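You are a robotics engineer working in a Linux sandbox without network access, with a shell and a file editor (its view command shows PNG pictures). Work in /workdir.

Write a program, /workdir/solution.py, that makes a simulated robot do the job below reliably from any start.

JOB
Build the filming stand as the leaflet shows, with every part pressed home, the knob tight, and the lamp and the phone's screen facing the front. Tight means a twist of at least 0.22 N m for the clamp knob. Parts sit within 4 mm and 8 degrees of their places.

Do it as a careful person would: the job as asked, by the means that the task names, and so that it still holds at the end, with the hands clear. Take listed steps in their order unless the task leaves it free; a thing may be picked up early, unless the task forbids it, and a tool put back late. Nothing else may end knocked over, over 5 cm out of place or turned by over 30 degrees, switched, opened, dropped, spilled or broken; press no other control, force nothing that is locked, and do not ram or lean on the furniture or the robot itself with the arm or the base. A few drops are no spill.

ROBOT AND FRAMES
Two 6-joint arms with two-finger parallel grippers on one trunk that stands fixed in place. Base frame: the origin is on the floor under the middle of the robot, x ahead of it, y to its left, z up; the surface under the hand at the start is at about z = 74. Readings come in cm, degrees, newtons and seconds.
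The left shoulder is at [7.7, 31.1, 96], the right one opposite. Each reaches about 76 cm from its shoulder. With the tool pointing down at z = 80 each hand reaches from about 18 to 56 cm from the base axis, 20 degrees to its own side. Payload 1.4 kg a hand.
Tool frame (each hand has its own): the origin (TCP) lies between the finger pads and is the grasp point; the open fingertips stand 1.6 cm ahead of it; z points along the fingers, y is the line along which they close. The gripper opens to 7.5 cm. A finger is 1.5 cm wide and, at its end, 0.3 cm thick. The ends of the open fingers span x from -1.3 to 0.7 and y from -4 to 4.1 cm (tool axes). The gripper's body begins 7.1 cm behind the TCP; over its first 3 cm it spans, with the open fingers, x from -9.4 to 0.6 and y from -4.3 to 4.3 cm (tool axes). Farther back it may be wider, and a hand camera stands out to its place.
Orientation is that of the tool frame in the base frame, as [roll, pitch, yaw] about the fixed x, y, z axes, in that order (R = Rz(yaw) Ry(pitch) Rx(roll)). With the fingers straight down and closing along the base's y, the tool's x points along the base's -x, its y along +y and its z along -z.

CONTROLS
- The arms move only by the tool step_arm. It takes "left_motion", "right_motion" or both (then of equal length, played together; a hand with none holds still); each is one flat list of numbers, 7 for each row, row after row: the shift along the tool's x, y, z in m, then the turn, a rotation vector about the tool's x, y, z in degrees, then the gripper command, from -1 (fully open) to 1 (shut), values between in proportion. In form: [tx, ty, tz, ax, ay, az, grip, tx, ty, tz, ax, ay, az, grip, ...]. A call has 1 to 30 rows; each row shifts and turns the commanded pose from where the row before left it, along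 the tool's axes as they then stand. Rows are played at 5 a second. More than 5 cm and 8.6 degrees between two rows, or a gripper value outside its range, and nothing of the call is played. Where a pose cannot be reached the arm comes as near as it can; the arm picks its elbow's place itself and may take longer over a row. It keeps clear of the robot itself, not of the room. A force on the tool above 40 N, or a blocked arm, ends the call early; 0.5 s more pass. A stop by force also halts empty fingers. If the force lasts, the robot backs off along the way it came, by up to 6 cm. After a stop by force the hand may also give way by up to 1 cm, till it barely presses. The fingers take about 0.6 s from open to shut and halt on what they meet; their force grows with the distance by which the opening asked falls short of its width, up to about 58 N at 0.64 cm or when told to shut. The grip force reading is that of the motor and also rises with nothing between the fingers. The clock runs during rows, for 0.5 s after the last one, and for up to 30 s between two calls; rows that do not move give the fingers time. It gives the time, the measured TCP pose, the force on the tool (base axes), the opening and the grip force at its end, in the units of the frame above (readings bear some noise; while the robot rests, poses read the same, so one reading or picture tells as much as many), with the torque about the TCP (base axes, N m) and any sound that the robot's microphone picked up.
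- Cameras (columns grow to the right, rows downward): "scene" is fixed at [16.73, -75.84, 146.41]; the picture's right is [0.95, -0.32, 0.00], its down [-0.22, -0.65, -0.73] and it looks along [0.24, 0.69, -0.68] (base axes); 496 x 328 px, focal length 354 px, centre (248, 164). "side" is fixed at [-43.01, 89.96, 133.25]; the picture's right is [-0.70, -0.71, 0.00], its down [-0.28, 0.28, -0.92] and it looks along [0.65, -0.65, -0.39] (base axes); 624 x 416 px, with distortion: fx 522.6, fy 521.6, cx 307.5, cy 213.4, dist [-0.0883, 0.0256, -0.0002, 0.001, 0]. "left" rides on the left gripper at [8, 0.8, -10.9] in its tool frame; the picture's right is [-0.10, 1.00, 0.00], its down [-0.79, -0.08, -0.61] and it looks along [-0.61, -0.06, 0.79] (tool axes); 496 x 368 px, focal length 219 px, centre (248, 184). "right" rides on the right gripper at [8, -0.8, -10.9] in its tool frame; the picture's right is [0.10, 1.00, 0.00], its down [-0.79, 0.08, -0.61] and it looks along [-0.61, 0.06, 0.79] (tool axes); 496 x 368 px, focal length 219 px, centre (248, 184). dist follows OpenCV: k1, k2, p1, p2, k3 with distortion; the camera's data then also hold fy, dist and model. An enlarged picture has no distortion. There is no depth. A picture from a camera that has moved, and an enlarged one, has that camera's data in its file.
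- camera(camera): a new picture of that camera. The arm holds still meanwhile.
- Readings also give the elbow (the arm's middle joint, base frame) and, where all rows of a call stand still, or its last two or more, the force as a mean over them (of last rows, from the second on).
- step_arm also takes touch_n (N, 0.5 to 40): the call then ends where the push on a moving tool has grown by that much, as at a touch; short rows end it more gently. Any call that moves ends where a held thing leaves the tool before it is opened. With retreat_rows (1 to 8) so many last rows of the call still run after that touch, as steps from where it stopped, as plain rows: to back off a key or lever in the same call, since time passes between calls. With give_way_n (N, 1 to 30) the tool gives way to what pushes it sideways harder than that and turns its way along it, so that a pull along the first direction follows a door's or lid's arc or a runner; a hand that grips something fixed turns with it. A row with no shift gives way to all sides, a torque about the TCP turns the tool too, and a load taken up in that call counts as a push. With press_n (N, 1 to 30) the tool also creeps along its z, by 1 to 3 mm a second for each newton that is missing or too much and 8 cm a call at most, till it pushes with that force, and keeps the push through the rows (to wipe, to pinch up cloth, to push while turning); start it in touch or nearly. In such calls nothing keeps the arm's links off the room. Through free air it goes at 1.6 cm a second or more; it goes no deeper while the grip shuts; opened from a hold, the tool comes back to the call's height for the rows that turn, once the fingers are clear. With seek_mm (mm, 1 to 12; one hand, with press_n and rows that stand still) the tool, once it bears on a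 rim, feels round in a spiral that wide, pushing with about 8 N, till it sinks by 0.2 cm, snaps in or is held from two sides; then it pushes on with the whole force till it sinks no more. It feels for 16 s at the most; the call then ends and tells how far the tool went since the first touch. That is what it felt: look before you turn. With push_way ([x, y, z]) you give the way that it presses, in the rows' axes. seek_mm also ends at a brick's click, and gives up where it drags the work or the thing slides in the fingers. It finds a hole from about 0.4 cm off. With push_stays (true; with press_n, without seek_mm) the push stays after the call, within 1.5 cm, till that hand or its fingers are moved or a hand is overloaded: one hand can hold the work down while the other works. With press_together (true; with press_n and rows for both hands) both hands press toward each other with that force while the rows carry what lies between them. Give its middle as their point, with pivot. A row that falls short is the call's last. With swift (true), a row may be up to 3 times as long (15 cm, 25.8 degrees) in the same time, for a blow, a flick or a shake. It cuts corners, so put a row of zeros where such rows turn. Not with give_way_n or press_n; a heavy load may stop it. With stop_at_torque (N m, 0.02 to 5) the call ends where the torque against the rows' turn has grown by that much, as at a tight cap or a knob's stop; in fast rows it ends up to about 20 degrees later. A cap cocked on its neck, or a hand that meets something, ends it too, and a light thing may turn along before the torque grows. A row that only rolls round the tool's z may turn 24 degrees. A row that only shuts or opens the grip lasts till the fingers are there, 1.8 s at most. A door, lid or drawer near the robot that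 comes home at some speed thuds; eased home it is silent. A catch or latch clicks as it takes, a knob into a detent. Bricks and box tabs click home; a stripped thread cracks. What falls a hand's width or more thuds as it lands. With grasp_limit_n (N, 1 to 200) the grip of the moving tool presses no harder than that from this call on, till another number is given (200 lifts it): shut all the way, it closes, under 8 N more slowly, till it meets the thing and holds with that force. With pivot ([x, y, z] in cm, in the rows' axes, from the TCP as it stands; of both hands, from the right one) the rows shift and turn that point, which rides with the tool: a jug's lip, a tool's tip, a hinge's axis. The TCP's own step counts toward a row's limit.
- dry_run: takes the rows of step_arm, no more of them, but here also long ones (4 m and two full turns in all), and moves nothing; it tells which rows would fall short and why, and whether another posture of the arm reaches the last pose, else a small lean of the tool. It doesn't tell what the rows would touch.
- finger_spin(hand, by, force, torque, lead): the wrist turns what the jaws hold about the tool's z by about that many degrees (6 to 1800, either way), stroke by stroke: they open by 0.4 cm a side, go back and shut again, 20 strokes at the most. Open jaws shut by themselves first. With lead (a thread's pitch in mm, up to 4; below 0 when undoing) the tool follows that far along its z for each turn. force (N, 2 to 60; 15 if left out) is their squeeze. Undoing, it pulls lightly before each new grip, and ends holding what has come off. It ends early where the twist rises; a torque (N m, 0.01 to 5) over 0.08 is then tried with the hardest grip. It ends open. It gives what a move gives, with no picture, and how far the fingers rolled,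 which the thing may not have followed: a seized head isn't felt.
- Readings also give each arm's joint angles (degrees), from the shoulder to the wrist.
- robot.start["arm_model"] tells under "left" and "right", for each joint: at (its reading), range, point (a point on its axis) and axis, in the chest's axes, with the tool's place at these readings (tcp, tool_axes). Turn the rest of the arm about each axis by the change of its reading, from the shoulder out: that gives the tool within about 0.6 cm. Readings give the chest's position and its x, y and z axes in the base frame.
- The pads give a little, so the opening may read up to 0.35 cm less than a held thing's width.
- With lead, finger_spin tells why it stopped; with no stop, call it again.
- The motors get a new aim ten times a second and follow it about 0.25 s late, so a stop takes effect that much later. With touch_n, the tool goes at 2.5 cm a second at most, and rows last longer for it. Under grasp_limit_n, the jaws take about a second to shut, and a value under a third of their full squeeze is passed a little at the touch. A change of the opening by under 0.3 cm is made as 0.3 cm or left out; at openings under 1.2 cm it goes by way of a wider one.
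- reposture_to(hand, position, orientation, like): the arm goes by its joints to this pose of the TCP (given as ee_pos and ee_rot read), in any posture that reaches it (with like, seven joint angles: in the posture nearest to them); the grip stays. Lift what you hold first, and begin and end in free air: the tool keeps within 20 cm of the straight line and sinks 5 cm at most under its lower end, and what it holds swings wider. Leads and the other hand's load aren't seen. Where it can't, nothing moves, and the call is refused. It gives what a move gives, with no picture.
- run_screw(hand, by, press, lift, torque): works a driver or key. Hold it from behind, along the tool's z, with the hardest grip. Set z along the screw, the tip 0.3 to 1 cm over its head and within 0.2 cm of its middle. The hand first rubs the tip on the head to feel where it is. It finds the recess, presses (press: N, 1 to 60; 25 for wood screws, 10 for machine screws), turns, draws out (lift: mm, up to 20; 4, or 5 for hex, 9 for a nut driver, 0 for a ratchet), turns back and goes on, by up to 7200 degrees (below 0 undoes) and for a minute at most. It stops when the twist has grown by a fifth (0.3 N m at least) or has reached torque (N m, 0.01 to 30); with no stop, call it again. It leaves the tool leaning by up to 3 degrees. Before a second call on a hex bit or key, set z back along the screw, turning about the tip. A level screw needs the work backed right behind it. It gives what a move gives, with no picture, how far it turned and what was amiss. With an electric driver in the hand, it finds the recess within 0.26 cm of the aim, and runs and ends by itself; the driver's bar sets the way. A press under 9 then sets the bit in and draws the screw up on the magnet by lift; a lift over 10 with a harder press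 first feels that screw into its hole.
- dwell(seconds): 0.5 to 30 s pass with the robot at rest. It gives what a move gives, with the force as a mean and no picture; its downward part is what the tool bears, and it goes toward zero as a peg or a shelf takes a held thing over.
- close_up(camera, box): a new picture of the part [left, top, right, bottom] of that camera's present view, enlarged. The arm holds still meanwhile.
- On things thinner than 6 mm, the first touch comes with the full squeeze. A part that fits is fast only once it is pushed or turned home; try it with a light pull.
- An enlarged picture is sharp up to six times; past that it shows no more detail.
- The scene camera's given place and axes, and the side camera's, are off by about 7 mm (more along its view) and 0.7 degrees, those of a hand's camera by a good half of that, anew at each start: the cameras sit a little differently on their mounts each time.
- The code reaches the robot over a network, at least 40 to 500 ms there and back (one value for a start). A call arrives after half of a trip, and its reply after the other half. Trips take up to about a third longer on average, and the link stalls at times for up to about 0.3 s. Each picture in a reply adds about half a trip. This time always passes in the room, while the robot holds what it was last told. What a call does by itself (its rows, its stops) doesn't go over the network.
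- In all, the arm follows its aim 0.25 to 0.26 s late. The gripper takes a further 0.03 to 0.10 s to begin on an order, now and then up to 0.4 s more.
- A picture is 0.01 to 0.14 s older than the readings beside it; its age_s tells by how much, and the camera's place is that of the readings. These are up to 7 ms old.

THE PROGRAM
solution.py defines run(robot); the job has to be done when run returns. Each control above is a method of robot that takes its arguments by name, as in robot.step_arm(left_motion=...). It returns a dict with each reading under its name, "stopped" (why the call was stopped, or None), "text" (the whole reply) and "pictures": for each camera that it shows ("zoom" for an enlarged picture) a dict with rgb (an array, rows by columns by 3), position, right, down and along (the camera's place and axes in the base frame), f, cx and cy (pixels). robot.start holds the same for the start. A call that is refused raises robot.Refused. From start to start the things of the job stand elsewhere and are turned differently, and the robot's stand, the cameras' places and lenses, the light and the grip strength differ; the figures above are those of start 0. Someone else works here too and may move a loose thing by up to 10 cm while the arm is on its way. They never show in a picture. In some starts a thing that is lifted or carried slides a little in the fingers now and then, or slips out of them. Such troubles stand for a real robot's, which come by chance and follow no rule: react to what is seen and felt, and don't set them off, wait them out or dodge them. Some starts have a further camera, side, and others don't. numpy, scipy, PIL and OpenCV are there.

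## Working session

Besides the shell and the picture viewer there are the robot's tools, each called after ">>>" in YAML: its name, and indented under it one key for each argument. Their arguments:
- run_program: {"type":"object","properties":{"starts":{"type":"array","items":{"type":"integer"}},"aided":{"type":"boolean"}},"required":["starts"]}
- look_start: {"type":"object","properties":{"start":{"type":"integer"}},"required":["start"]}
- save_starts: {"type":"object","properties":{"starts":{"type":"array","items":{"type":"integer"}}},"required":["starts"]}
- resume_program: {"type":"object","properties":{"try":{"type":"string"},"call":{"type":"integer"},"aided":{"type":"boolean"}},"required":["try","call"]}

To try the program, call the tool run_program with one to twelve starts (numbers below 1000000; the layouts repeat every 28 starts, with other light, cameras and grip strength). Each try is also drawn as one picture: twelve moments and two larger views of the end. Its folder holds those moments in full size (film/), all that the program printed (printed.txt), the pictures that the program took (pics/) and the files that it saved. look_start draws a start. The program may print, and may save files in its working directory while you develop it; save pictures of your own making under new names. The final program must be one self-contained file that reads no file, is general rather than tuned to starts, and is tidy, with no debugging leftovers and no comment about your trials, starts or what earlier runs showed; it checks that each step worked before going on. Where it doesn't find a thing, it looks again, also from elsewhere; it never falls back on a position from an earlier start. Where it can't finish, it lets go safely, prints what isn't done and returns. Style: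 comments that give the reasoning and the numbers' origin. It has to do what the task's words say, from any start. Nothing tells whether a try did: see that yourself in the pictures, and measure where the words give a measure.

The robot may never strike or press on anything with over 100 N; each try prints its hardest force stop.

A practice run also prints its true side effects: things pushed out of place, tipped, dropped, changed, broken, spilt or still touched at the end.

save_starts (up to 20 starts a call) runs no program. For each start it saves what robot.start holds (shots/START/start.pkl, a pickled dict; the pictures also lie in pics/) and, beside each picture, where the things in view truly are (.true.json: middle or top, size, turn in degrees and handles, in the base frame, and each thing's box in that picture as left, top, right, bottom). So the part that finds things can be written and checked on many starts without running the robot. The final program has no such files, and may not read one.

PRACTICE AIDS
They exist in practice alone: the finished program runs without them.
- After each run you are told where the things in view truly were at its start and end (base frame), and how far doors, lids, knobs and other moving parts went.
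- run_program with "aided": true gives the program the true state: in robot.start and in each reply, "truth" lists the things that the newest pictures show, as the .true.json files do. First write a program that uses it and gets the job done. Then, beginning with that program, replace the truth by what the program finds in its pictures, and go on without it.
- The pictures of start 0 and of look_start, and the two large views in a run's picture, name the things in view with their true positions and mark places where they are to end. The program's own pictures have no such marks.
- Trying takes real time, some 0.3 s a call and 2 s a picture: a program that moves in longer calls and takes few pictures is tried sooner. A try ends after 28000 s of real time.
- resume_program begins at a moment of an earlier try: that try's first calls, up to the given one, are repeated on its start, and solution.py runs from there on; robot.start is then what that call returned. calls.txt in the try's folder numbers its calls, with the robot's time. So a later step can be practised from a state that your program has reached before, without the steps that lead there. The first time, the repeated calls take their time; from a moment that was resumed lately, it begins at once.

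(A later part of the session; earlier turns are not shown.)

```bash
cd /workdir && cat src/i_search.py
```

```text
from h_plan import *

# --------------------------------------------------------------------------------------
# Finding things wherever and however they lie. Poses are guessed by laying a model edge on
# an edge in a picture, judged by edges and colours in all views, and the best are fitted.
# --------------------------------------------------------------------------------------
# Hue and its half-width, least and most saturation, least and most brightness, with the bench top as
# grey of brightness 1. The ranges hold nine tenths of what each colour shows in light, shade and glare.
COLOURS = {"black": (0, 180, 0, 0.4, 0, 0.6), "dark": (0, 180, 0, 0.15, 0.15, 0.75), "mat": (0, 180, 0, 0.12, 0.7, 1.2),
           "metal": (0, 180, 0, 0.3, 0.5, 9), "light": (0, 180, 0, 0.25, 0.5, 9), "white": (0, 180, 0, 0.14, 1.15, 9),
           "red": (2, 7, 0.3, 1, 0.25, 9), "orange": (24, 4, 0.62, 1, 0.3, 9), "yellow": (40, 4, 0.5, 1, 0.35, 9),
           "blue": (221, 12, 0.3, 1, 0.25, 9), "purple": (290, 45, 0.18, 1, 0.2, 9), "wood": (30, 5, 0.3, 0.58, 0.35, 9),
           "hole": (0, 180, 0.2, 1, 0, 0.9), "led": (38, 14, 0.08, 0.55, 0.9, 9), "phone": (0, 180, 0, 1, 0, 1.1),
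           "bench": (0, 180, 0, 0.3, 0.65, 1.6)}
SUPPORTS = (WORK_BOARD, PHONE_BLOCK, PHONE_IN_BLOCK, PARTS_BLOCK, BASE)  # flat things that others may lie on
# The holes in which parts stand: 2.2 cm deep for the column, 1.4 for a peg, 1.7 for the phone.
PEG_HOLES = [(PHONE_BLOCK, shift(1.8, 0, 0.8) @ turn(Z, 90)), (PARTS_BLOCK, shift(3, 0, 0.8)), (PARTS_BLOCK, shift(-3, -6, 0.8))]
HOLES = {COLUMN: [(PARTS_BLOCK, shift(-3, 7))], PHONE: [(PHONE_BLOCK, shift(-2, 0, 0.45) @ turn(Z, 90))],
         CRADLE: PEG_HOLES, LAMP: PEG_HOLES, MICROPHONE: PEG_HOLES}
DIRECTIONS = np.array([(math.sqrt(1 - z * z) * math.cos(2.4 * k), math.sqrt(1 - z * z) * math.sin(2.4 * k), z)
                       for k, z in enumerate(np.linspace(-0.992, 0.992, 128))])


def likeness(hsv, ranges):
    """1 within a colour's ranges, falling to 0 outside."""
    hue, half, least_s, most_s, least_v, most_v = np.moveaxis(np.asarray(ranges, np.float32), -1, 0)
    off = np.abs((hsv[..., 0] * np.float32(1.5) - hue + 180) % 360 - 180)
    s, v = hsv[..., 1] / np.float32(250), hsv[..., 2] / np.float32(80)
    excess = np.max([(off - half) / 5, (least_s - s) / 0.1, (s - most_s) / 0.1, (least_v - v) / 0.2, (v - most_v) / 0.2], 0)
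    return np.clip(1 - excess, 0, 1)


def rotations(vectors):
    """Rotation matrices of many rotation vectors (radians)."""
    K = cross(np.eye(3), unit(vectors)[:, None])
    angle = np.linalg.norm(vectors, axis=1)[:, None, None]
    return np.eye(3) + np.sin(angle) * K + (1 - np.cos(angle)) * K @ K


class Looks:
    """For each direction from which a kind is seen: some points on its edges, on its faces and just outside it."""

    def __init__(self, kind):
        shape, rows = kind.shape, []
        points, normals, colours = surface(shape.solids, shape.reach / 7)
        inner = np.minimum(cKDTree(shape.point).query(points)[0] / 0.25, 1) ** 2
        ranges = np.array([COLOURS[colour] for colour in colours])
        for direction in DIRECTIONS:
            eye = shape.middle + 9000 * direction
            edge, along, out, _ = shape.outline(eye, 1 + len(shape.point) // 400)
            halo = edge + 0.9 * out
            halo = halo[~shape.hides(halo - 50 * direction, eye) & out.any(1)]
            i = np.linspace(0, len(edge) - 1, 56).astype(int)
            area = (0.01 + inner) * np.maximum(normals @ direction, 0) * ~shape.hides(points + 0.02 * normals, eye)
            j = np.searchsorted(np.cumsum(area), (np.arange(24) + 0.5) / 24 * area.sum())
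            rows.append((edge[i], along[i], np.r_[points[j], halo[np.linspace(0, len(halo) - 1, 16).astype(int)]],
                         np.r_[ranges[j], [COLOURS["bench"]] * 16]))
        self.edges, self.along, self.faces, self.ranges = (np.array(column, np.float32) for column in zip(*rows))
        self.keys = [c for c in sorted(set(colours)) if np.mean(colours == c) > 0.15 and c != "phone"]


looks = functools.lru_cache(None)(Looks)


class Clues:
    """A view's edges and colours, and the part of it that the robot and the known things account for."""

    def __init__(self, view, bench):
        self.view = view
        image = view.smooth(0.8)
        gx, gy = (cv2.Sobel(image, cv2.CV_32F, *order, scale=0.25) for order in ((1, 0), (0, 1)))
        size = np.hypot(gx, gy)
        gx, gy = (np.take_along_axis(g, size.argmax(2)[..., None], 2)[..., 0] for g in (gx, gy))
        floor = 2.5 * np.percentile(size.max(2), 35) + 0.04 * image.mean(2)
        edges = cv2.Canny(np.int16(100 * gx / floor), np.int16(100 * gy / floor), 60, 110, L2gradient=True) > 0
        # The direction of an edge is averaged over some pixels, as twice its angle.
        doubled = cv2.GaussianBlur(np.dstack([gx * gx - gy * gy, 2 * gx * gy]), (0, 0), 1.5)
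        angle = (np.arctan2(doubled[..., 1], doubled[..., 0]) / 2 + math.pi / 2) % math.pi
        self.pixels, self.angles = np.argwhere(edges)[:, ::-1], angle[edges]
        # nearness[k]: pixels to the next edge that runs within 17 degrees of k eighths of a half turn.
        self.nearness = np.array([np.minimum(cv2.distanceTransform(
            np.uint8(~(edges & (np.abs((angle * 8 / math.pi - k + 4) % 8 - 4) < 0.75))), cv2.DIST_L2, 3), 255)
            for k in range(8)], np.uint8)
        self.explain(bench.standing())
        grid = np.mgrid[:view.size[0]:6, :view.size[1]:6].reshape(2, -1).T
        grid = grid[bench.on_table(view.ground(grid, BOARD)) & self.bare[grid[:, 1], grid[:, 0]]]
        grey = np.median(image[grid[:, 1], grid[:, 0]] if len(grid) > 20 else image.reshape(-1, 3), axis=0)
        self.hsv = np.uint8(np.minimum(cv2.cvtColor(image / grey, cv2.COLOR_RGB2HSV) * (1 / 1.5, 250, 80), 255))

    def explain(self, things):
        view = self.view
        view.camera = view.eye.T
        known, filled = np.zeros((2, *view.size[::-1]), np.uint8)

        def fill(mask, shape, T):
            for solid in shape.solids:
                corners = apply(T, solid.corners)
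                if (apply(inv(view.camera), corners)[:, 2] > 0).any():
                    cv2.fillConvexPoly(mask, cv2.convexHull(np.int32(view.project(corners).round())), 1)

        for shape, T in view.covers:
            fill(known, shape, view.camera @ T)
        for centre, radius in view.balls:
            depth = apply(inv(view.camera), centre)[2]
            if depth > radius:
                cv2.circle(known, np.int32(view.project(centre)).tolist(), int(view.f * radius / depth), 1, -1)
        for thing in things:
            if thing.kind is not WORK_BOARD:
                fill(filled if thing.kind in SUPPORTS else known, thing.kind.body, thing.T)
            if thing.kind in SUPPORTS:
                points, along, _, _ = thing.kind.shape.outline(apply(inv(thing.T), view.camera[:3, 3]), 2)
                ends = apply(thing.T, points[:, None] + along[:, None] * thing.kind.shape.step * np.array([[-1], [1]]))
                cv2.polylines(known, np.int32(view.project(ends).round()), False, 1)
        self.open = cv2.dilate(known, np.ones((5, 5), np.uint8)) == 0
        self.open[[0, -1]] = self.open[:, [0, -1]] = False
        self.bare = self.open & (filled == 0)

    def at(self, pixels):
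        pixels = np.clip(np.rint(pixels), 0, self.view.size - 1).astype(int)
        return pixels[..., 1], pixels[..., 0]

    def judge(self, kind, poses, tolerance):
        """For each pose: the matched and the open share of its edges, of its faces and of its surroundings."""
        view, look = self.view, looks(kind)
        T = (inv(view.camera) @ poses).astype(np.float32)
        middle = apply(T, kind.shape.middle[None])[:, 0]
        seen = np.argmin(np.einsum("nij,ni->nj", T[:, :3, :3], middle) @ DIRECTIONS.T, 1)
        points, along, faces = apply(T, look.edges[seen]), look.along[seen] @ np.swapaxes(T[:, :3, :3], 1, 2), apply(T, look.faces[seen])
        depth = np.maximum(points[..., 2:], 1)
        flat = points[..., :2] / depth
        run = along[..., :2] - flat * along[..., 2:]
        at = self.at(flat * view.f + view.centre)
        off = self.nearness[(np.rint(np.arctan2(run[..., 1], run[..., 0]) * (8 / math.pi)).astype(int) % 8, *at)]
        edges, edges_open = np.exp(-0.5 * (off / (1 + tolerance * view.f / depth[..., 0])) ** 2), self.open[at]
        at = self.at(faces[..., :2] / np.maximum(faces[..., 2:], 1) * view.f + view.centre)
        colours = likeness(self.hsv[at], look.ranges[seen])
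        terms = (edges, edges_open), (colours[:, :24], self.open[at][:, :24]), (colours[:, 24:], self.bare[at][:, 24:])
        return np.array([[(value * counts).mean(1), counts.mean(1)] for value, counts in terms])

    def guess(self, kind, bench, level):
        """Poses in which one of the kind's level edges lies on an open edge beside one of its colours."""
        view, look = self.view, looks(kind)
        seeds = np.flatnonzero(self.open[self.at(self.pixels)] & bench.on_table(view.ground(self.pixels, BOARD + 1)))
        across = np.c_[-np.sin(self.angles[seeds]), np.cos(self.angles[seeds])]
        beside = self.hsv[self.at(self.pixels[seeds] + np.multiply.outer((-3, 3), across))]
        seeds = seeds[np.max([likeness(beside, COLOURS[key]) for key in look.keys], (0, 1), initial=0) > 0.7]
        if len(seeds) < 15:
            return np.zeros((0, 4, 4))
        seeds = RANDOM.choice(seeds, min(6 * len(seeds), 12000 if kind.shape.reach > 20 else 2500))
        pixels, angles = self.pixels[seeds], self.angles[seeds]
        # The first rest is the most common one.
        poses = np.array(kind.rests)[RANDOM.integers(len(kind.rests), size=len(seeds)) * (RANDOM.random(len(seeds)) < 0.7)]
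        side = RANDOM.choice(np.flatnonzero(DIRECTIONS[:, 2] > 0.5), len(seeds))
        seen = np.argmax(np.einsum("nij,ni->nj", poses[:, :3, :3], DIRECTIONS[side]) @ DIRECTIONS.T, 1)
        along = look.along[seen] @ np.swapaxes(poses[:, :3, :3], 1, 2)
        rows, which = np.arange(len(seeds)), (RANDOM.random(along.shape[:2]) * (np.abs(along[..., 2]) < 0.3)).argmax(1)
        point, along = apply(poses, look.edges[seen, which][:, None])[:, 0], along[rows, which]
        height = level(view.ground(pixels, BOARD + point[:, 2])) + point[:, 2]
        spot = view.ground(pixels, height)
        run = view.ground(pixels + np.c_[np.cos(angles), np.sin(angles)], height) - spot
        yaw = np.arctan2(run[:, 1], run[:, 0]) - np.arctan2(along[:, 1], along[:, 0]) + math.pi * RANDOM.integers(2, size=len(seeds))
        motion = np.tile(np.eye(4), (len(seeds), 1, 1))
        motion[:, :3, :3] = rotations(np.outer(yaw, Z))
        motion[:, :3, 3] = spot - apply(motion, point[:, None])[:, 0]
        return motion @ poses


class Search:
    """A search for things in some views."""

    def __init__(self, bench, views):
        self.bench, self.clues = bench, [Clues(view, bench) for view in views]
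        self._map_heights()

    def _map_heights(self):
        """Heights of what a thing may lie on, on a grid of 0.25 cm; each is shrunk by one cell."""
        self.heights = np.full((480, 720), TABLE, np.float32)
        solids = [apply(t.T, solid.corners) for t in self.bench.standing() if t.kind is not LEAFLET for solid in t.kind.body.solids]
        for corners in sorted(solids, key=lambda corners: corners[:, 2].max()):
            # Nothing lies on what is as narrow and tall as the stand or the phone.
            if corners[:, 2].max() < BOARD + 4:
                cv2.fillConvexPoly(self.heights, cv2.convexHull(np.int32(4 * corners[:, [1, 0]] + (360.5, 0.5))), corners[:, 2].max())
        self.heights = cv2.erode(self.heights, np.ones((3, 3), np.uint8))

    def level(self, points):
        cells = np.clip(np.rint(4 * points[..., :2] + (0, 360)), 0, (479, 719)).astype(int)
        return self.heights[cells[..., 0], cells[..., 1]]

    def dropped(self, kind, poses):
        probes = apply(poses, kind.probes[:120])
        poses = poses.copy()
        poses[:, 2, 3] += (self.level(probes) - probes[..., 2]).max(1)
        return poses

    def judge(self, kind, poses, tolerance, clues=None):
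        # What no view shows counts as a poor match.
        sums = np.tile(np.array([[[0.06], [0.3]], [[0.06], [0.3]], [[0.06], [0.1]]]), len(poses))
        middles = apply(poses, kind.shape.middle[None])[:, 0]
        for clue in clues or self.clues:
            view = clue.view
            margin = kind.shape.reach * view.f / np.linalg.norm(middles - view.camera[:3, 3], axis=1)
            near = np.flatnonzero(view.holds(view.project(middles), -0.7 * margin[:, None]))
            if len(near):
                sums[..., near] += clue.judge(kind, poses[near], tolerance)
        edges, colours, halo = sums[:, 0] / sums[:, 1]
        # A pose other than the usual one needs a little more evidence.
        usual = np.abs(poses[:, 2, 2] - kind.rests[0][2, 2]) < 0.5
        look = (0.2 + 0.8 * colours) * (0.3 + 0.7 * halo) * np.where(usual | (poses[:, 2, 2] > 0.9), 1, 0.9)
        return edges * look, look

    def unlike(self, kind, poses, scores, count):
        """The best few poses that differ from each other."""
        order, chosen = np.argsort(-scores), []
        marks = kind.shape.middle + 0.6 * np.diag(kind.shape.high - kind.shape.middle)
        places = apply(poses[order], marks)
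        while len(order) and len(chosen) < count:
            chosen.append(order[0])
            twins = apply(poses[order[0]] @ kind.symmetries, marks)
            far = np.linalg.norm(places[:, None] - twins, axis=-1).max(2).min(1) > 0.4 + 0.15 * kind.shape.reach
            order, places = order[far], places[far]
        return poses[chosen]

    def refine(self, kind, poses):
        """Let each pose creep toward a better match, leaning if it must."""
        reach, middle = kind.shape.reach, kind.shape.middle
        lean = 0 if kind in SUPPORTS or kind is LEAFLET else 1
        for scale in (1.0, 0.8, 0.6, 0.4, 0.25):
            step = scale * (0.25 + 0.04 * reach)
            trials = np.repeat(poses, 40, 0)
            noise = RANDOM.normal(size=(len(trials), 5)) * (RANDOM.random((len(trials), 5)) < 0.6)
            noise[::40] = 0
            centres = apply(trials, middle[None])[:, 0] + step * noise[:, :3] * (1, 1, 0)
            trials[:, :3, :3] = rotations(noise[:, [3, 4, 2]] * (0.15 * scale * lean, 0.15 * scale * lean, step / reach)) @ trials[:, :3, :3]
            trials[:, :3, 3] = centres - trials[:, :3, :3] @ middle
            trials = self.dropped(kind, trials)
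            scores = self.judge(kind, trials, 0.6 * step)[0].reshape(-1, 40)
            poses = trials.reshape(-1, 40, 4, 4)[np.arange(len(poses)), scores.argmax(1)]
        return poses, scores.max(1)

    def showing(self, kind, T, share=0.25):
        """The views that hold a good part of a thing at a pose, the sharpest first."""
        probes = apply(T, kind.probes)
        views = [(clue.view, clue.view.holds(clue.view.project(probes)).mean()) for clue in self.clues]
        views.sort(key=lambda pair: -pair[1] ** 2 * pair[0].f / norm(pair[0].camera[:3, 3] - T[:3, 3]))
        return [view for view, part in views if part > share]

    def best(self, kind):
        """The likeliest pose of one more thing of this kind, as a fit with its score."""
        self._map_heights()
        tolerance, guesses = 0.15 + 0.03 * kind.shape.reach, []
        for clue in self.clues:
            clue.explain(self.bench.standing())
            poses = clue.guess(kind, self.bench, self.level)
            if len(poses):
                guesses += list(poses[np.argsort(-self.judge(kind, poses, tolerance, [clue])[0])[:150]])
        poses = [block.T @ hole @ turn(Z, angle) for holder, hole in HOLES.get(kind, []) for block in self.bench.all(holder)
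                 for angle in range(0, 360 // kind.turns, 180 if kind is PHONE else 90)]
        if poses:
            poses = list(self.unlike(kind, np.array(poses), self.judge(kind, np.array(poses), tolerance)[0], 2))
        if guesses:
            guesses = self.dropped(kind, np.array(guesses))
            leaders = self.unlike(kind, *self.refine(kind, self.unlike(kind, guesses, self.judge(kind, guesses, tolerance)[0], 12)), 2)
            # A thing turned end for end or on its back has much the same outline, so these are tried too.
            flips = [about(kind.shape.middle, turn(axis, 180)) for axis in (X, Y, Z)]
            flips = [T for T in leaders[0] @ np.array(flips) if max(rest[2, :3] @ T[2, :3] for rest in kind.rests) > 0.8]
            poses += list(self.unlike(kind, *self.refine(kind, np.array([*leaders, *flips])), 4))
        results = []
        for T in poses:
            level = kind in SUPPORTS or kind is LEAFLET
            cov = spread(0.5, 0.5, 0.5, 0.7, 0.7, 2) if level else spread(0.25, 0.25, 0.2, 4, 4, 4)
            result = fit(self.showing(kind, T, 0.1)[:5], [(kind.shape, np.eye(4))], T, cov, self.bench.hiders())
            result.score = result.support * self.judge(kind, result.T[None], 0.1)[1][0] * result.count / (result.count + 10)
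            results.append(result)
        return sorted(results, key=lambda result: -result.score)

    def admit(self, views):
        """Take in the views whose cameras can be placed by the known things; returns the others."""
        def landmarks(view):
            view.camera = view.eye.T
            return [t for t in self.bench.standing() if t.kind is WORK_BOARD
                    or view.holds(view.project(apply(t.T, t.kind.probes)), -30).mean() > 0.15]

        left = []
        for view in sorted(views, key=lambda view: -sum(t.kind.shape.reach for t in landmarks(view))):
            clue, things = Clues(view, self.bench), landmarks(view)
            if self.place_camera(clue, things):
                self.clues.append(clue)
                for thing in things:
                    self.bench.observe(view, thing, 0.42)
            else:
                left.append(view)
        return left

    def place_camera(self, clue, things):
        """A camera may be some cm and degrees off: seek the motion of all known things that fits its picture."""
        bench, view = self.bench, clue.view
        clue.explain([])
        centre = shift(*view.ground(view.size / 2, BOARD))
        H = min(things, key=lambda t: norm(t.middle - centre[:3, 3])).jacobian(centre[:3, 3]) - view.eye.jacobian(centre[:3, 3])
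        floor = spread(0.2, 0.2, 0.3, 0.6, 0.6, 0.4)
        prior = bench.belief.covariance(H) + floor
        doubt, root = math.sqrt(prior[0, 0] + prior[1, 1]), np.linalg.cholesky(prior)
        leaders = np.zeros((1, 6))
        for scale, count, keep in ((1.3, 2000, 12), (0.4, 800, 6), (0.15, 400, 3), (0.07, 200, 1)):
            trials = leaders[np.arange(count) % len(leaders)] + scale * RANDOM.standard_normal((count, 6)) * (np.arange(count) >= keep)[:, None]
            motions = np.tile(centre, (count, 1, 1))
            motions[:, :3, :3] = rotations(trials @ root[3:].T)
            motions[:, :3, 3] += trials @ root[:3].T
            score = -0.02 * (trials ** 2).sum(1)
            for thing in things:
                terms = clue.judge(thing.kind, motions @ inv(centre) @ thing.T, 0.1 + 0.25 * scale * doubt)
                score += 2 * (terms[0, 0] - 0.3 * terms[0, 1]) + terms[1, 0] - 0.6 * terms[1, 1]
            leaders, start = trials[np.argsort(-score)[:keep]], motions[score.argmax()]
        result = fit([view], [(t.kind.shape, inv(centre) @ t.T) for t in things], centre, prior, start=start, rounds=4, wide=False)
        if result.support > 0.42:
            bench.believe(H, centre, prior, result, floor)
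        return result.support > 0.42 or doubt < 0.6

    def collect(self, kinds, least):
        """Seek each of these kinds in turn; returns those that were not found."""
        missing = []
        for kind in kinds:
            results = self.best(PHONE_IN_BLOCK if kind is PHONE_BLOCK else kind)
            if results and results[0].score > least:
                self.adopt(kind, results[0])
            else:
                missing.append(kind)
        return missing

    def adopt(self, kind, result, thing=None):
        """Believe a fit: tie the thing to the camera that shows it best, then let the other views check it."""
        bench, T, views = self.bench, result.T, self.showing(kind, result.T)
        cov = spread(2, 2, 0.3, 5, 5, 5)
        if kind in SUPPORTS:
            T = self.dropped(kind, (shift(*T[:3, 3]) @ turn(Z, heading(T[:, 0])))[None])[0]
            cov = spread(2, 2, 0.03, 0.1, 0.1, 3)
        thing = thing or Thing(kind, bench.room, T, cov)
        thing.reset(bench.room, T, cov)
        bench.things.append(thing)
        for view in views[:1]:
            H = thing.jacobian(T[:3, 3]) - view.eye.jacobian(T[:3, 3])
            bench.belief.update(H, inv(result.cov), inv(result.cov) @ between(T, result.T), spread(0.06, 0.06, 0.1, 0.5, 0.5, 0.4))
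        for view in views[1:5]:
            bench.observe(view, thing)
        return thing


def find_board(clue):
    """The board's edges are faint, but all round them its grey is bluer and darker than the table's beige."""
    view, along = clue.view, (np.arange(14) + 0.5) / 7 - 1
    rims = [[(42 * a, s * (17.5 + out), 0) for a in along] for out in (-1.2, 1.2) for s in (1, -1)]
    ends = [[(s * (42 + out), 17.5 * a, 0) for a in along] for out in (-1.2, 1.2) for s in (1, -1)]
    pairs = np.concatenate([np.reshape(rims, (2, -1, 3)), np.reshape(ends, (2, -1, 3))], 1)
    # A plan of the table in cells of 0.5 cm, from x = -20 and y = -90.
    pixels = view.project(np.dstack([*np.mgrid[-20:110:0.5, -90:90:0.5], np.full((260, 360), BOARD - 0.3)]))
    plan = np.log(view.sample(pixels, 1.0) + 5)
    blue, light = plan[..., 2] - plan[..., 0], np.where(clue.open[clue.at(pixels)], plan[..., 1], np.nan)
    x, y = (np.ravel(cells)[:, None] for cells in np.mgrid[90:180, 110:250])
    best = 0.0, None
    for yaw in np.arange(-110, -69.9, 1.25):
        inside, outside = ((x + dx, y + dy) for dx, dy, _ in np.rint(2 * apply(turn(Z, yaw), pairs)).astype(int).transpose(0, 2, 1))
        bluer, darker = blue[inside] - blue[outside], light[outside] - light[inside]
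        score = ((bluer > 0.05) & (bluer < 0.3) & (darker > 0.03) & (darker < 0.45)).mean(1)
        near = score > score.max() - 0.03
        if score.max() > best[0]:
            best = score.max(), shift(np.median(x[near]) / 2 - 20, np.median(y[near]) / 2 - 90, TABLE) @ turn(Z, yaw)
    return best
```

```bash
cd /workdir && cat src/h_plan.py; cat solution.py dev/load.py dev/s2.py s2 dev/offline.py
```

```text
from g_bench import *

# --------------------------------------------------------------------------------------
# Choosing a grasp that serves both where a thing lies and where it is to go. Costs are
# plain numbers: about 1 for an easy grasp, infinite for one that is blocked or out of reach.
# --------------------------------------------------------------------------------------
BACK = 3.5  # the hand comes in and leaves along its fingers from this far


class Grasps:
    """All tool poses in a thing's frame at which only the pads touch it."""

    def __init__(self, kind):
        found = []
        for (middle, axis, width, cost), way, angle in itertools.product(kind.grips, (1, -1), np.arange(0, 360, 3.75)):
            G = shift(*middle) @ swing(Y, way * axis) @ turn(Y, angle) @ shift(z=-PAD)
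            points = apply(G @ np.array([shift(z=z) for z in (0.2, -1, -2.5)]), hand_points(width + 0.3))
            if (kind.body.distance(points) - HAND[:, 3]).min() > 0:
                found.append((G, width, cost))
        self.poses, self.widths, self.costs = (np.array(column) for column in zip(*found))
        # twins[s, i]: the grasp that grasp i becomes when the thing is turned by its symmetry s.
        tree = cKDTree(self.poses.reshape(-1, 16))
        self.twins = np.array([tree.query((S @ self.poses).reshape(-1, 16))[1] for S in kind.symmetries])


grasps = functools.lru_cache(None)(Grasps)


class Goal:
    """A pose in a parent frame, reached from above.

    The thing enters its parent depth above the pose, after passing over a stud of some height.
    It may be let go up to short above the pose.
    """

    def __init__(self, parent, local, depth=0.0, short=0.0, stud=0.0):
        self.parent, self.local, self.depth, self.short, self.rise = parent, local, depth, short, depth + stud + 1.2

    @property
    def T(self):
        return self.parent.T @ self.local


class Plan:
    """One carry: the arm, its grasp, the opening to come in with, and the goal with the thing's turn there."""

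    def __init__(self, cost, arm, grasp, width, opening, goal, symmetry, short):
        self.cost, self.arm, self.grasp, self.width, self.opening = cost, arm, grasp, width, opening
        self.goal, self.symmetry, self.short = goal, symmetry, short

    @property
    def T(self):
        return self.goal.T @ self.symmetry


def strain(arm, tools, rise):
    """The cost of working at each tool pose: more near the joints' limits, and more aslant."""
    room = np.min([leeway(arm.joints(T, True)) for T in (tools, tools @ shift(z=-BACK), shift(z=rise) @ tools)], 0)
    slant = np.degrees(np.arccos(np.clip(-tools[..., 2, 2], -1, 1)))
    return np.where((room > 2) & (slant < 100), 5 / np.maximum(room, 2) + (slant / 40) ** 2, np.inf)


class Planner:
    def __init__(self, bench):
        self.bench, self.arms = bench, list(bench.arms.values())

    def crowding(self, stations, obstacles):
        """The cost of the hand's nearness to things over some stations (tool poses, openings)."""
        gap = np.full(len(stations[0][0]), 4.0)
        for tools, openings in stations:
            left = np.flatnonzero(gap > 0.05)
            gap[left] = np.minimum(gap[left], self.bench.hand_gaps(tools[left], openings[left], obstacles))
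        return np.where(gap > 0.05, 0.25 / (np.abs(gap) + 0.1), np.inf)

    def reach(self, kind, T, rise, obstacles, among):
        """For each arm and grasp, the cost of the posture with the thing at T."""
        G = grasps(kind)
        costs = np.full((2, len(G.poses)), np.inf)
        for cost, arm in zip(costs, self.arms):
            cost[among] = strain(arm, T @ G.poses[among], rise)
            left = np.flatnonzero(np.isfinite(cost))
            frames = arm.frames(arm.joints(T @ G.poses[left], True))
            cost[left[self.bench.arm_gaps(arm, frames, obstacles, False) < 1]] = np.inf
        return costs

    def picking(self, kind, T, obstacles, among=slice(None)):
        """Costs of taking a thing up at T, by arm and grasp, and for each grasp the opening to come in with."""
        G = grasps(kind)
        costs = self.reach(kind, T, 2.5, obstacles, among) + G.costs
        left = np.flatnonzero(np.isfinite(costs).any(0))
        tools, widths, spares = T @ G.poses[left], G.widths[left], np.array([1.2, 0.55])
        options = [0.3 / spare + self.crowding([(tools, widths)] + [(tools @ shift(z=-back), np.minimum(widths + 2 * spare, WIDEST))
                                                                    for back in (0, 1.5, BACK)], obstacles) for spare in spares]
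        costs[:, left] += np.min(options, 0)
        openings = G.widths.copy()
        openings[left] = np.minimum(widths + 2 * spares[np.argmin(options, 0)], WIDEST)
        return costs, openings

    def placing(self, kind, goal, obstacles, among=slice(None)):
        """Costs of setting a thing down, and for each grasp how far short of its place it must be let go."""
        G, rise = grasps(kind), goal.rise
        costs = self.reach(kind, goal.T, rise, obstacles, among)
        left = np.flatnonzero(np.isfinite(costs).any(0))
        extra, shorts = np.full(len(G.poses), np.inf), np.zeros(len(G.poses))
        for short in np.linspace(0, goal.short, 1 + math.ceil(goal.short)):
            tools, widths = shift(z=short) @ goal.T @ G.poses[left], G.widths[left]
            stations = [(tools @ shift(z=-back), widths + 0.9) for back in (0, 1.5, BACK)]
            stations += [(shift(z=z) @ tools, widths) for z in np.linspace(0, rise - short, 2 + int(rise / 2.5))]
            extra[left], shorts[left] = short + self.crowding(stations, obstacles), short
            left = left[np.isinf(extra[left])]
        return costs + extra, shorts

    def join(self, kind, picking, placing, goal):
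        """The cheapest carry with one grasp at both ends, or None."""
        G = grasps(kind)
        total = picking[0][:, None] + placing[0][:, G.twins]
        a, s, i = np.unravel_index(total.argmin(), total.shape)
        if np.isfinite(total[a, s, i]):
            return Plan(total[a, s, i], self.arms[a], G.poses[i], G.widths[i], picking[1][i], goal, kind.symmetries[s],
                        placing[1][G.twins[s, i]])

    def spots(self, kind, rest, obstacles):
        """Free places on the board for a thing in one of its rests, at any turn."""
        board = self.bench.board
        radius = np.linalg.norm(apply(rest, kind.body.corners)[:, :2], axis=1).max()
        grid = apply(board.T, [(x, y, 0.6) for x in np.arange(-41 + radius, 41.1 - radius, 2.5)
                               for y in np.linspace(-16.7 + radius, 16.7 - radius, 12)])
        standing = [(shape, T) for shape, T in obstacles if shape is not WORK_BOARD.body]
        gaps = self.bench.gaps(grid[:, None] + np.outer((1, 6, 11), Z), np.full(3, radius), standing + self.bench.reserved, False)
        order = np.argsort(-gaps + 0.02 * np.linalg.norm(grid[:, :2] - (38, 0), axis=1))
        chosen = []
        for point in grid[order[gaps[order] > 0.8]]:
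            if all(norm(point - other) > 4.5 for other in chosen):
                chosen.append(point)
        return np.array([shift(*point) @ turn(Z, yaw) @ rest for point in chosen[:45]
                         for yaw in np.arange(0, 360, 20) + RANDOM.uniform(0, 20)]).reshape(-1, 4, 4)

    def by_way_of_spot(self, thing, picking, onward, obstacles):
        """The best first carry to a free spot. onward: by arm and grasp, what the rest costs from there."""
        kind, G, options = thing.kind, grasps(thing.kind), []
        for rest in kind.steady:
            level = self.crowding([(shift(z=TABLE) @ rest @ G.poses, np.minimum(G.widths + 1.1, WIDEST))], [])
            poses = self.spots(kind, rest, obstacles)
            total, among = np.zeros(len(poses)), []
            for costs in (picking[0] + level, onward + level):
                least = np.full(len(poses), np.inf)
                for arm, cost in zip(self.arms, costs):
                    order = np.argsort(cost)[:np.isfinite(cost).sum()]
                    for i in np.r_[order[:6], order[6::1 + len(order) // 10]]:
                        least = np.minimum(least, cost[i] + strain(arm, poses @ G.poses[i], 2.5))
                        among.append(i)
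                total += least
            options += [(cost, T, np.unique(among)) for cost, T in zip(total, poses) if np.isfinite(cost)]
        best = None
        for count, (cost, T, among) in enumerate(sorted(options, key=lambda option: option[0])[:150]):
            if best and (count > 12 or cost > best.cost):
                break
            goal = Goal(self.bench.room, T)
            plan = self.join(kind, picking, self.placing(kind, goal, obstacles, among), goal)
            if plan:
                plan.cost += (self.picking(kind, T, obstacles, among)[0] + onward).min()
                best = plan if plan.cost < (best.cost if best else np.inf) else best
        return best

    def carry(self, thing, goal):
        """The next carry toward a goal: straight there, or first to a spot from where that goes better."""
        kind, obstacles = thing.kind, self.bench.obstacles(thing)
        picking, placing = self.picking(kind, thing.T, obstacles), self.placing(kind, goal, obstacles)
        plan = self.join(kind, picking, placing, goal)
        onward = placing[0][:, grasps(kind).twins].min(1)
        # A second carry is worth it only where it saves more than the cost of an awkward one.
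        if plan is None or plan.cost > onward.min() + 6:
            detour = self.by_way_of_spot(thing, picking, onward, obstacles)
            plan = detour if detour and (plan is None or detour.cost + 1 < plan.cost) else plan
        return plan


def leaflet(base, placed):
    """The leaflet's steps in their order: each part's kind and its goal. placed: the parts already on."""
    yield REMOTE, Goal(base, shift(*FRAME, 1.2), 0.6, 0.5)
    yield COLUMN, Goal(base, shift(*SOCKET, 1.2), 2.2)
    column = placed[COLUMN]
    for k, (kind, direction) in enumerate(((SHORT_ARM, 180), (LONG_ARM, 0), (MEDIUM_ARM, -90))):
        # The column has a collar up to 2.6 cm, a shaft up to 13.8 and a stud of 1.8; sleeves are 1.8 cm high, hubs 2.
        z, squared = 2.6 + 3.8 * k, nearest(column, base.T)
        yield SLEEVE, Goal(column, squared @ shift(z=z), 13.8 - z, max(0, 9 - z), 1.8)
        yield kind, Goal(column, squared @ shift(z=z + 1.8) @ turn(Z, direction), 12.0 - z, max(0, 7 - z), 1.8)
    yield KNOB, Goal(column, shift(z=14.0), 1.6)
    for kind, arm, length in ((MICROPHONE, SHORT_ARM, 7.5), (LAMP, LONG_ARM, 11.5), (CRADLE, MEDIUM_ARM, 8.0)):
        facing = 90 * round(heading((inv(placed[arm].T) @ base.T)[:, 0]) / 90)
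        yield kind, Goal(placed[arm], shift(length, 0, 0.6) @ turn(Z, facing), 1.4)
    yield WINDSCREEN, Goal(placed[MICROPHONE], shift(z=2.8), 3.3)
    yield PHONE, Goal(placed[CRADLE], nearest(placed[CRADLE], base.T) @ shift(z=1.75), 1.65)


def nearest(thing, T):
    """The symmetry of a thing that turns it most like a pose."""
    return min(thing.kind.symmetries, key=lambda S: apart(thing.T @ S, T)[1])
import sys; sys.path[:0]=['/workdir/src','/workdir/dev']
from exp import *
def run(robot):
  try:
    n=int(os.getcwd().split('start')[-1]);robot=Proxy(robot);b=Bench(robot)
    for a in b.arms.values():
        f=b.calibrate_eye(a);log('eye',a.side,round(f.support,2),b.belief.x[a.eye.slot]*DEG)
    for a in b.arms.values(): b.park(a)
    views=[b.picture('scene')]
    t=[t for t in fulltruth(n%28) if t['name']=='work board'][0];B=candidates(t)[0]
    for x in (-36,0,36):
        for y in (-11,14):
            views.append(b.picture('scene',apply(B,[(x+i*18,y+j*12.5,z) for i in(-1,1) for j in(-1,1) for z in(0,4)]),1))
    b.unseen=[(Shape(box(120,44,0,16.7,'black',(0,8))+box(120,20,0,27,'black',(0,38)),None),B)]
    for x,y in ((-33,-11),(-33,11),(-11,11),(-11,-11),(11,-11),(11,11),(35,11),(35,-11)):
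        p=apply(B,[x,y,1.5])
        try: arm=b.go_look(p,35)
        except Trouble as e: log(e,p);continue
        v=b.keep(b.picture(arm.side,p[None],15));views.append(v);log(p,arm.side,arm.q,arm.T[:3,3],unit(v.camera[:3,3]-p),v.f,robot.last['t'])
    for a in b.arms.values(): b.park(a)
    for v in views: v._smooth={}
    save((b,views),robot,'survey')
  except Exception: log(traceback.format_exc())
from offline import *
import d_parts,glob
KINDS={k.name:k for k in vars(d_parts).values() if isinstance(k,Kind)}
class Dummy:
    class Refused(Exception): pass
def load(path):
    class Un(pickle.Unpickler):
        def persistent_load(s,p): return KINDS[p[1]] if p[0]=='kind' else Dummy()
    return Un(open(path,'rb')).load()[0]
def surveyed(n): return load(sorted(glob.glob(f'/workdir/runs/*_start{n}/cp*.pkl'))[0])
from load import *
def err(b,kind,T,n):
    ts=[t for t in fulltruth(n%28) if NAMES[t['name']] is kind]
    if not ts: return apply(inv(b.board.T),T[:3,3])
    bt=[t for t in fulltruth(n%28) if t['name']=='parts block'][0];ref=b.all(PARTS_BLOCK)
    c=apply(T,kind.shape.middle)-((ref[0].middle-bt['centre'])*[1,1,0] if ref else 0);t=min(ts,key=lambda t:norm(c-t['centre']))
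    tilt=math.degrees(math.acos(np.clip(T[2,2],-1,1)))
    return f"{norm(c-t['centre']):.1f}cm tilt {tilt:.0f}/{t['tilt']} BAD" if norm(c-t['centre'])>(1 if ref else 5) or abs(tilt-t['tilt'])>6 else ''
def run(n,show=False):
    b,V=surveyed(n);b.unseen=[];t0=time.time()
    S=Search(b,V[:1]);s,T=find_board(S.clues[0])
    S.adopt(WORK_BOARD,fit(V[:1],[(WORK_BOARD.shape,np.eye(4))],T,spread(.8,.8,.2,.3,.3,1)))
    S=Search(b,V[1:7]);o=[];best=S.best
    def logged(kind):
        R=best(kind);k=PHONE_BLOCK if kind is PHONE_IN_BLOCK else kind
        o.append(f"{kind.name[:7]} {'/'.join('%.2f'%r.score for r in R[:2])} {err(b,k,R[0].T,n) if R else ''};");return R
    S.best=logged
    missing=S.collect((PARTS_BLOCK,PHONE_BLOCK,BASE,LONG_ARM,MEDIUM_ARM,SHORT_ARM),.45);o.append(f'\n   missing {[k.name for k in missing]}')
    left=S.admit(V[7:]);o.append(f'left {len(left)}')
    missing=S.collect(missing,.4);left=S.admit(left);o.append(f'left {len(left)}')
    missing=S.collect(missing+[LEAFLET,PHONE,REMOTE,WINDSCREEN,LAMP,KNOB,SLEEVE,SLEEVE,SLEEVE,CRADLE,COLUMN,MICROPHONE],.3);o.append(f'MISSING {[k.name for k in missing]}' if missing else '')
    print(n,f'{time.time()-t0:.0f}s',*o,flush=True)
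    return b,V
if __name__=='__main__':
    for n in sys.argv[1:]: b,V=run(int(n))
    for v in V: v.camera=v.eye.T
    mont([draw(v,[(t.kind.shape,t.T) for t in b.things if t.kind is not WORK_BOARD]) for v in V[1:]],'v/a.png',4,size=(496,350))
#!/bin/bash
cd /workdir; ./py dev/s2.py 28 29 30 31 32 33 > /tmp/o1 2>&1 & ./py dev/s2.py 34 35 36 37 38 39 > /tmp/o2 2>&1; wait; cat /tmp/o1 /tmp/o2 | sed "s, 0\.\([0-9][0-9]\), \1,g; s,/0\.,/,g; s, ;,;,g"
from dbg import *
from i_search import *
from gt import fulltruth
NAMES={'stand base':BASE,'spacer sleeve':SLEEVE,'short stand arm':SHORT_ARM,'long stand arm':LONG_ARM,'medium stand arm':MEDIUM_ARM,'shutter remote':REMOTE,'square column':COLUMN,'clamp knob':KNOB,'microphone':MICROPHONE,'foam windscreen':WINDSCREEN,'video lamp':LAMP,'phone cradle':CRADLE,'phone':PHONE,'phone block':PHONE_BLOCK,'parts block':PARTS_BLOCK,'work board':WORK_BOARD}
def candidates(t):
    k=NAMES[t['name']];c=pose(p=t['centre']);m=pose(p=-k.shape.middle)
    extra={'medium stand arm':-90,'short stand arm':180}.get(t['name'],0)
    if t['tilt']<1: return [c@turn(Z,t['yaw']+extra)@m]
    if t['tilt']<20: return [c@turn(Z,t['yaw'])@turn(a,t['tilt'])@turn(Z,extra)@m for a in (X,-X,Y,-Y)]
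    return [c@turn(Z,t['yaw']+j*90)@turn(Y,t['tilt'])@turn(Z,r)@m for j in range(4) for r in ((90,270) if k in(LAMP,CRADLE) else (0,))]
class Fake:
    class Refused(Exception): pass
    def __init__(s,n): s.start=pickle.load(open(f'/workdir/shots/{n}/start.pkl','rb'))
def scene(n):
    b=Bench(Fake(n))
    for t in fulltruth(n):
        k=NAMES[t['name']];th=b.add(k,candidates(t)[0],spread(.1,.1,.05,.5,.5,1));th.t=t
    return b
def get(b,kind): return [t for t in b.things if t.kind is kind]
COL={'black':(20,20,20),'dark':(70,70,70),'white':(255,255,255),'red':(220,30,30),'blue':(30,80,220),'yellow':(240,200,0),'metal':(170,200,210),'light':(235,235,200),'purple':(130,40,190),'orange':(255,120,0),'wood':(190,140,80),'mat':(150,150,150),'led':(255,255,150),'hole':(0,0,0)}
def topview(b,k=3.0,extra=()):
    im=np.full((int(72*k),int(130*k),3),205,np.uint8)
    px=lambda p:np.c_[(65-p[:,1])*k,(80-p[:,0])*k].round().astype(np.int32)
    S=[(apply(t.T,s.corners),COL[s.colour]) for t in b.things for s in t.kind.shape.solids]+[(s.corners,(90,90,110)) for s in TRUNK.solids]
    for c,col in sorted(S,key=lambda e:e[0][:,2].max()): cv2.fillConvexPoly(im,cv2.convexHull(px(c)),col)
    for shape,T in extra:
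        for s in shape.solids: cv2.polylines(im,[cv2.convexHull(px(apply(T,s.corners)))],True,(0,160,0))
    for y in(30,-30): cv2.circle(im,tuple(map(int,px(np.array([[6,y]]))[0])),int(42*k),(180,180,220))
    return im
```

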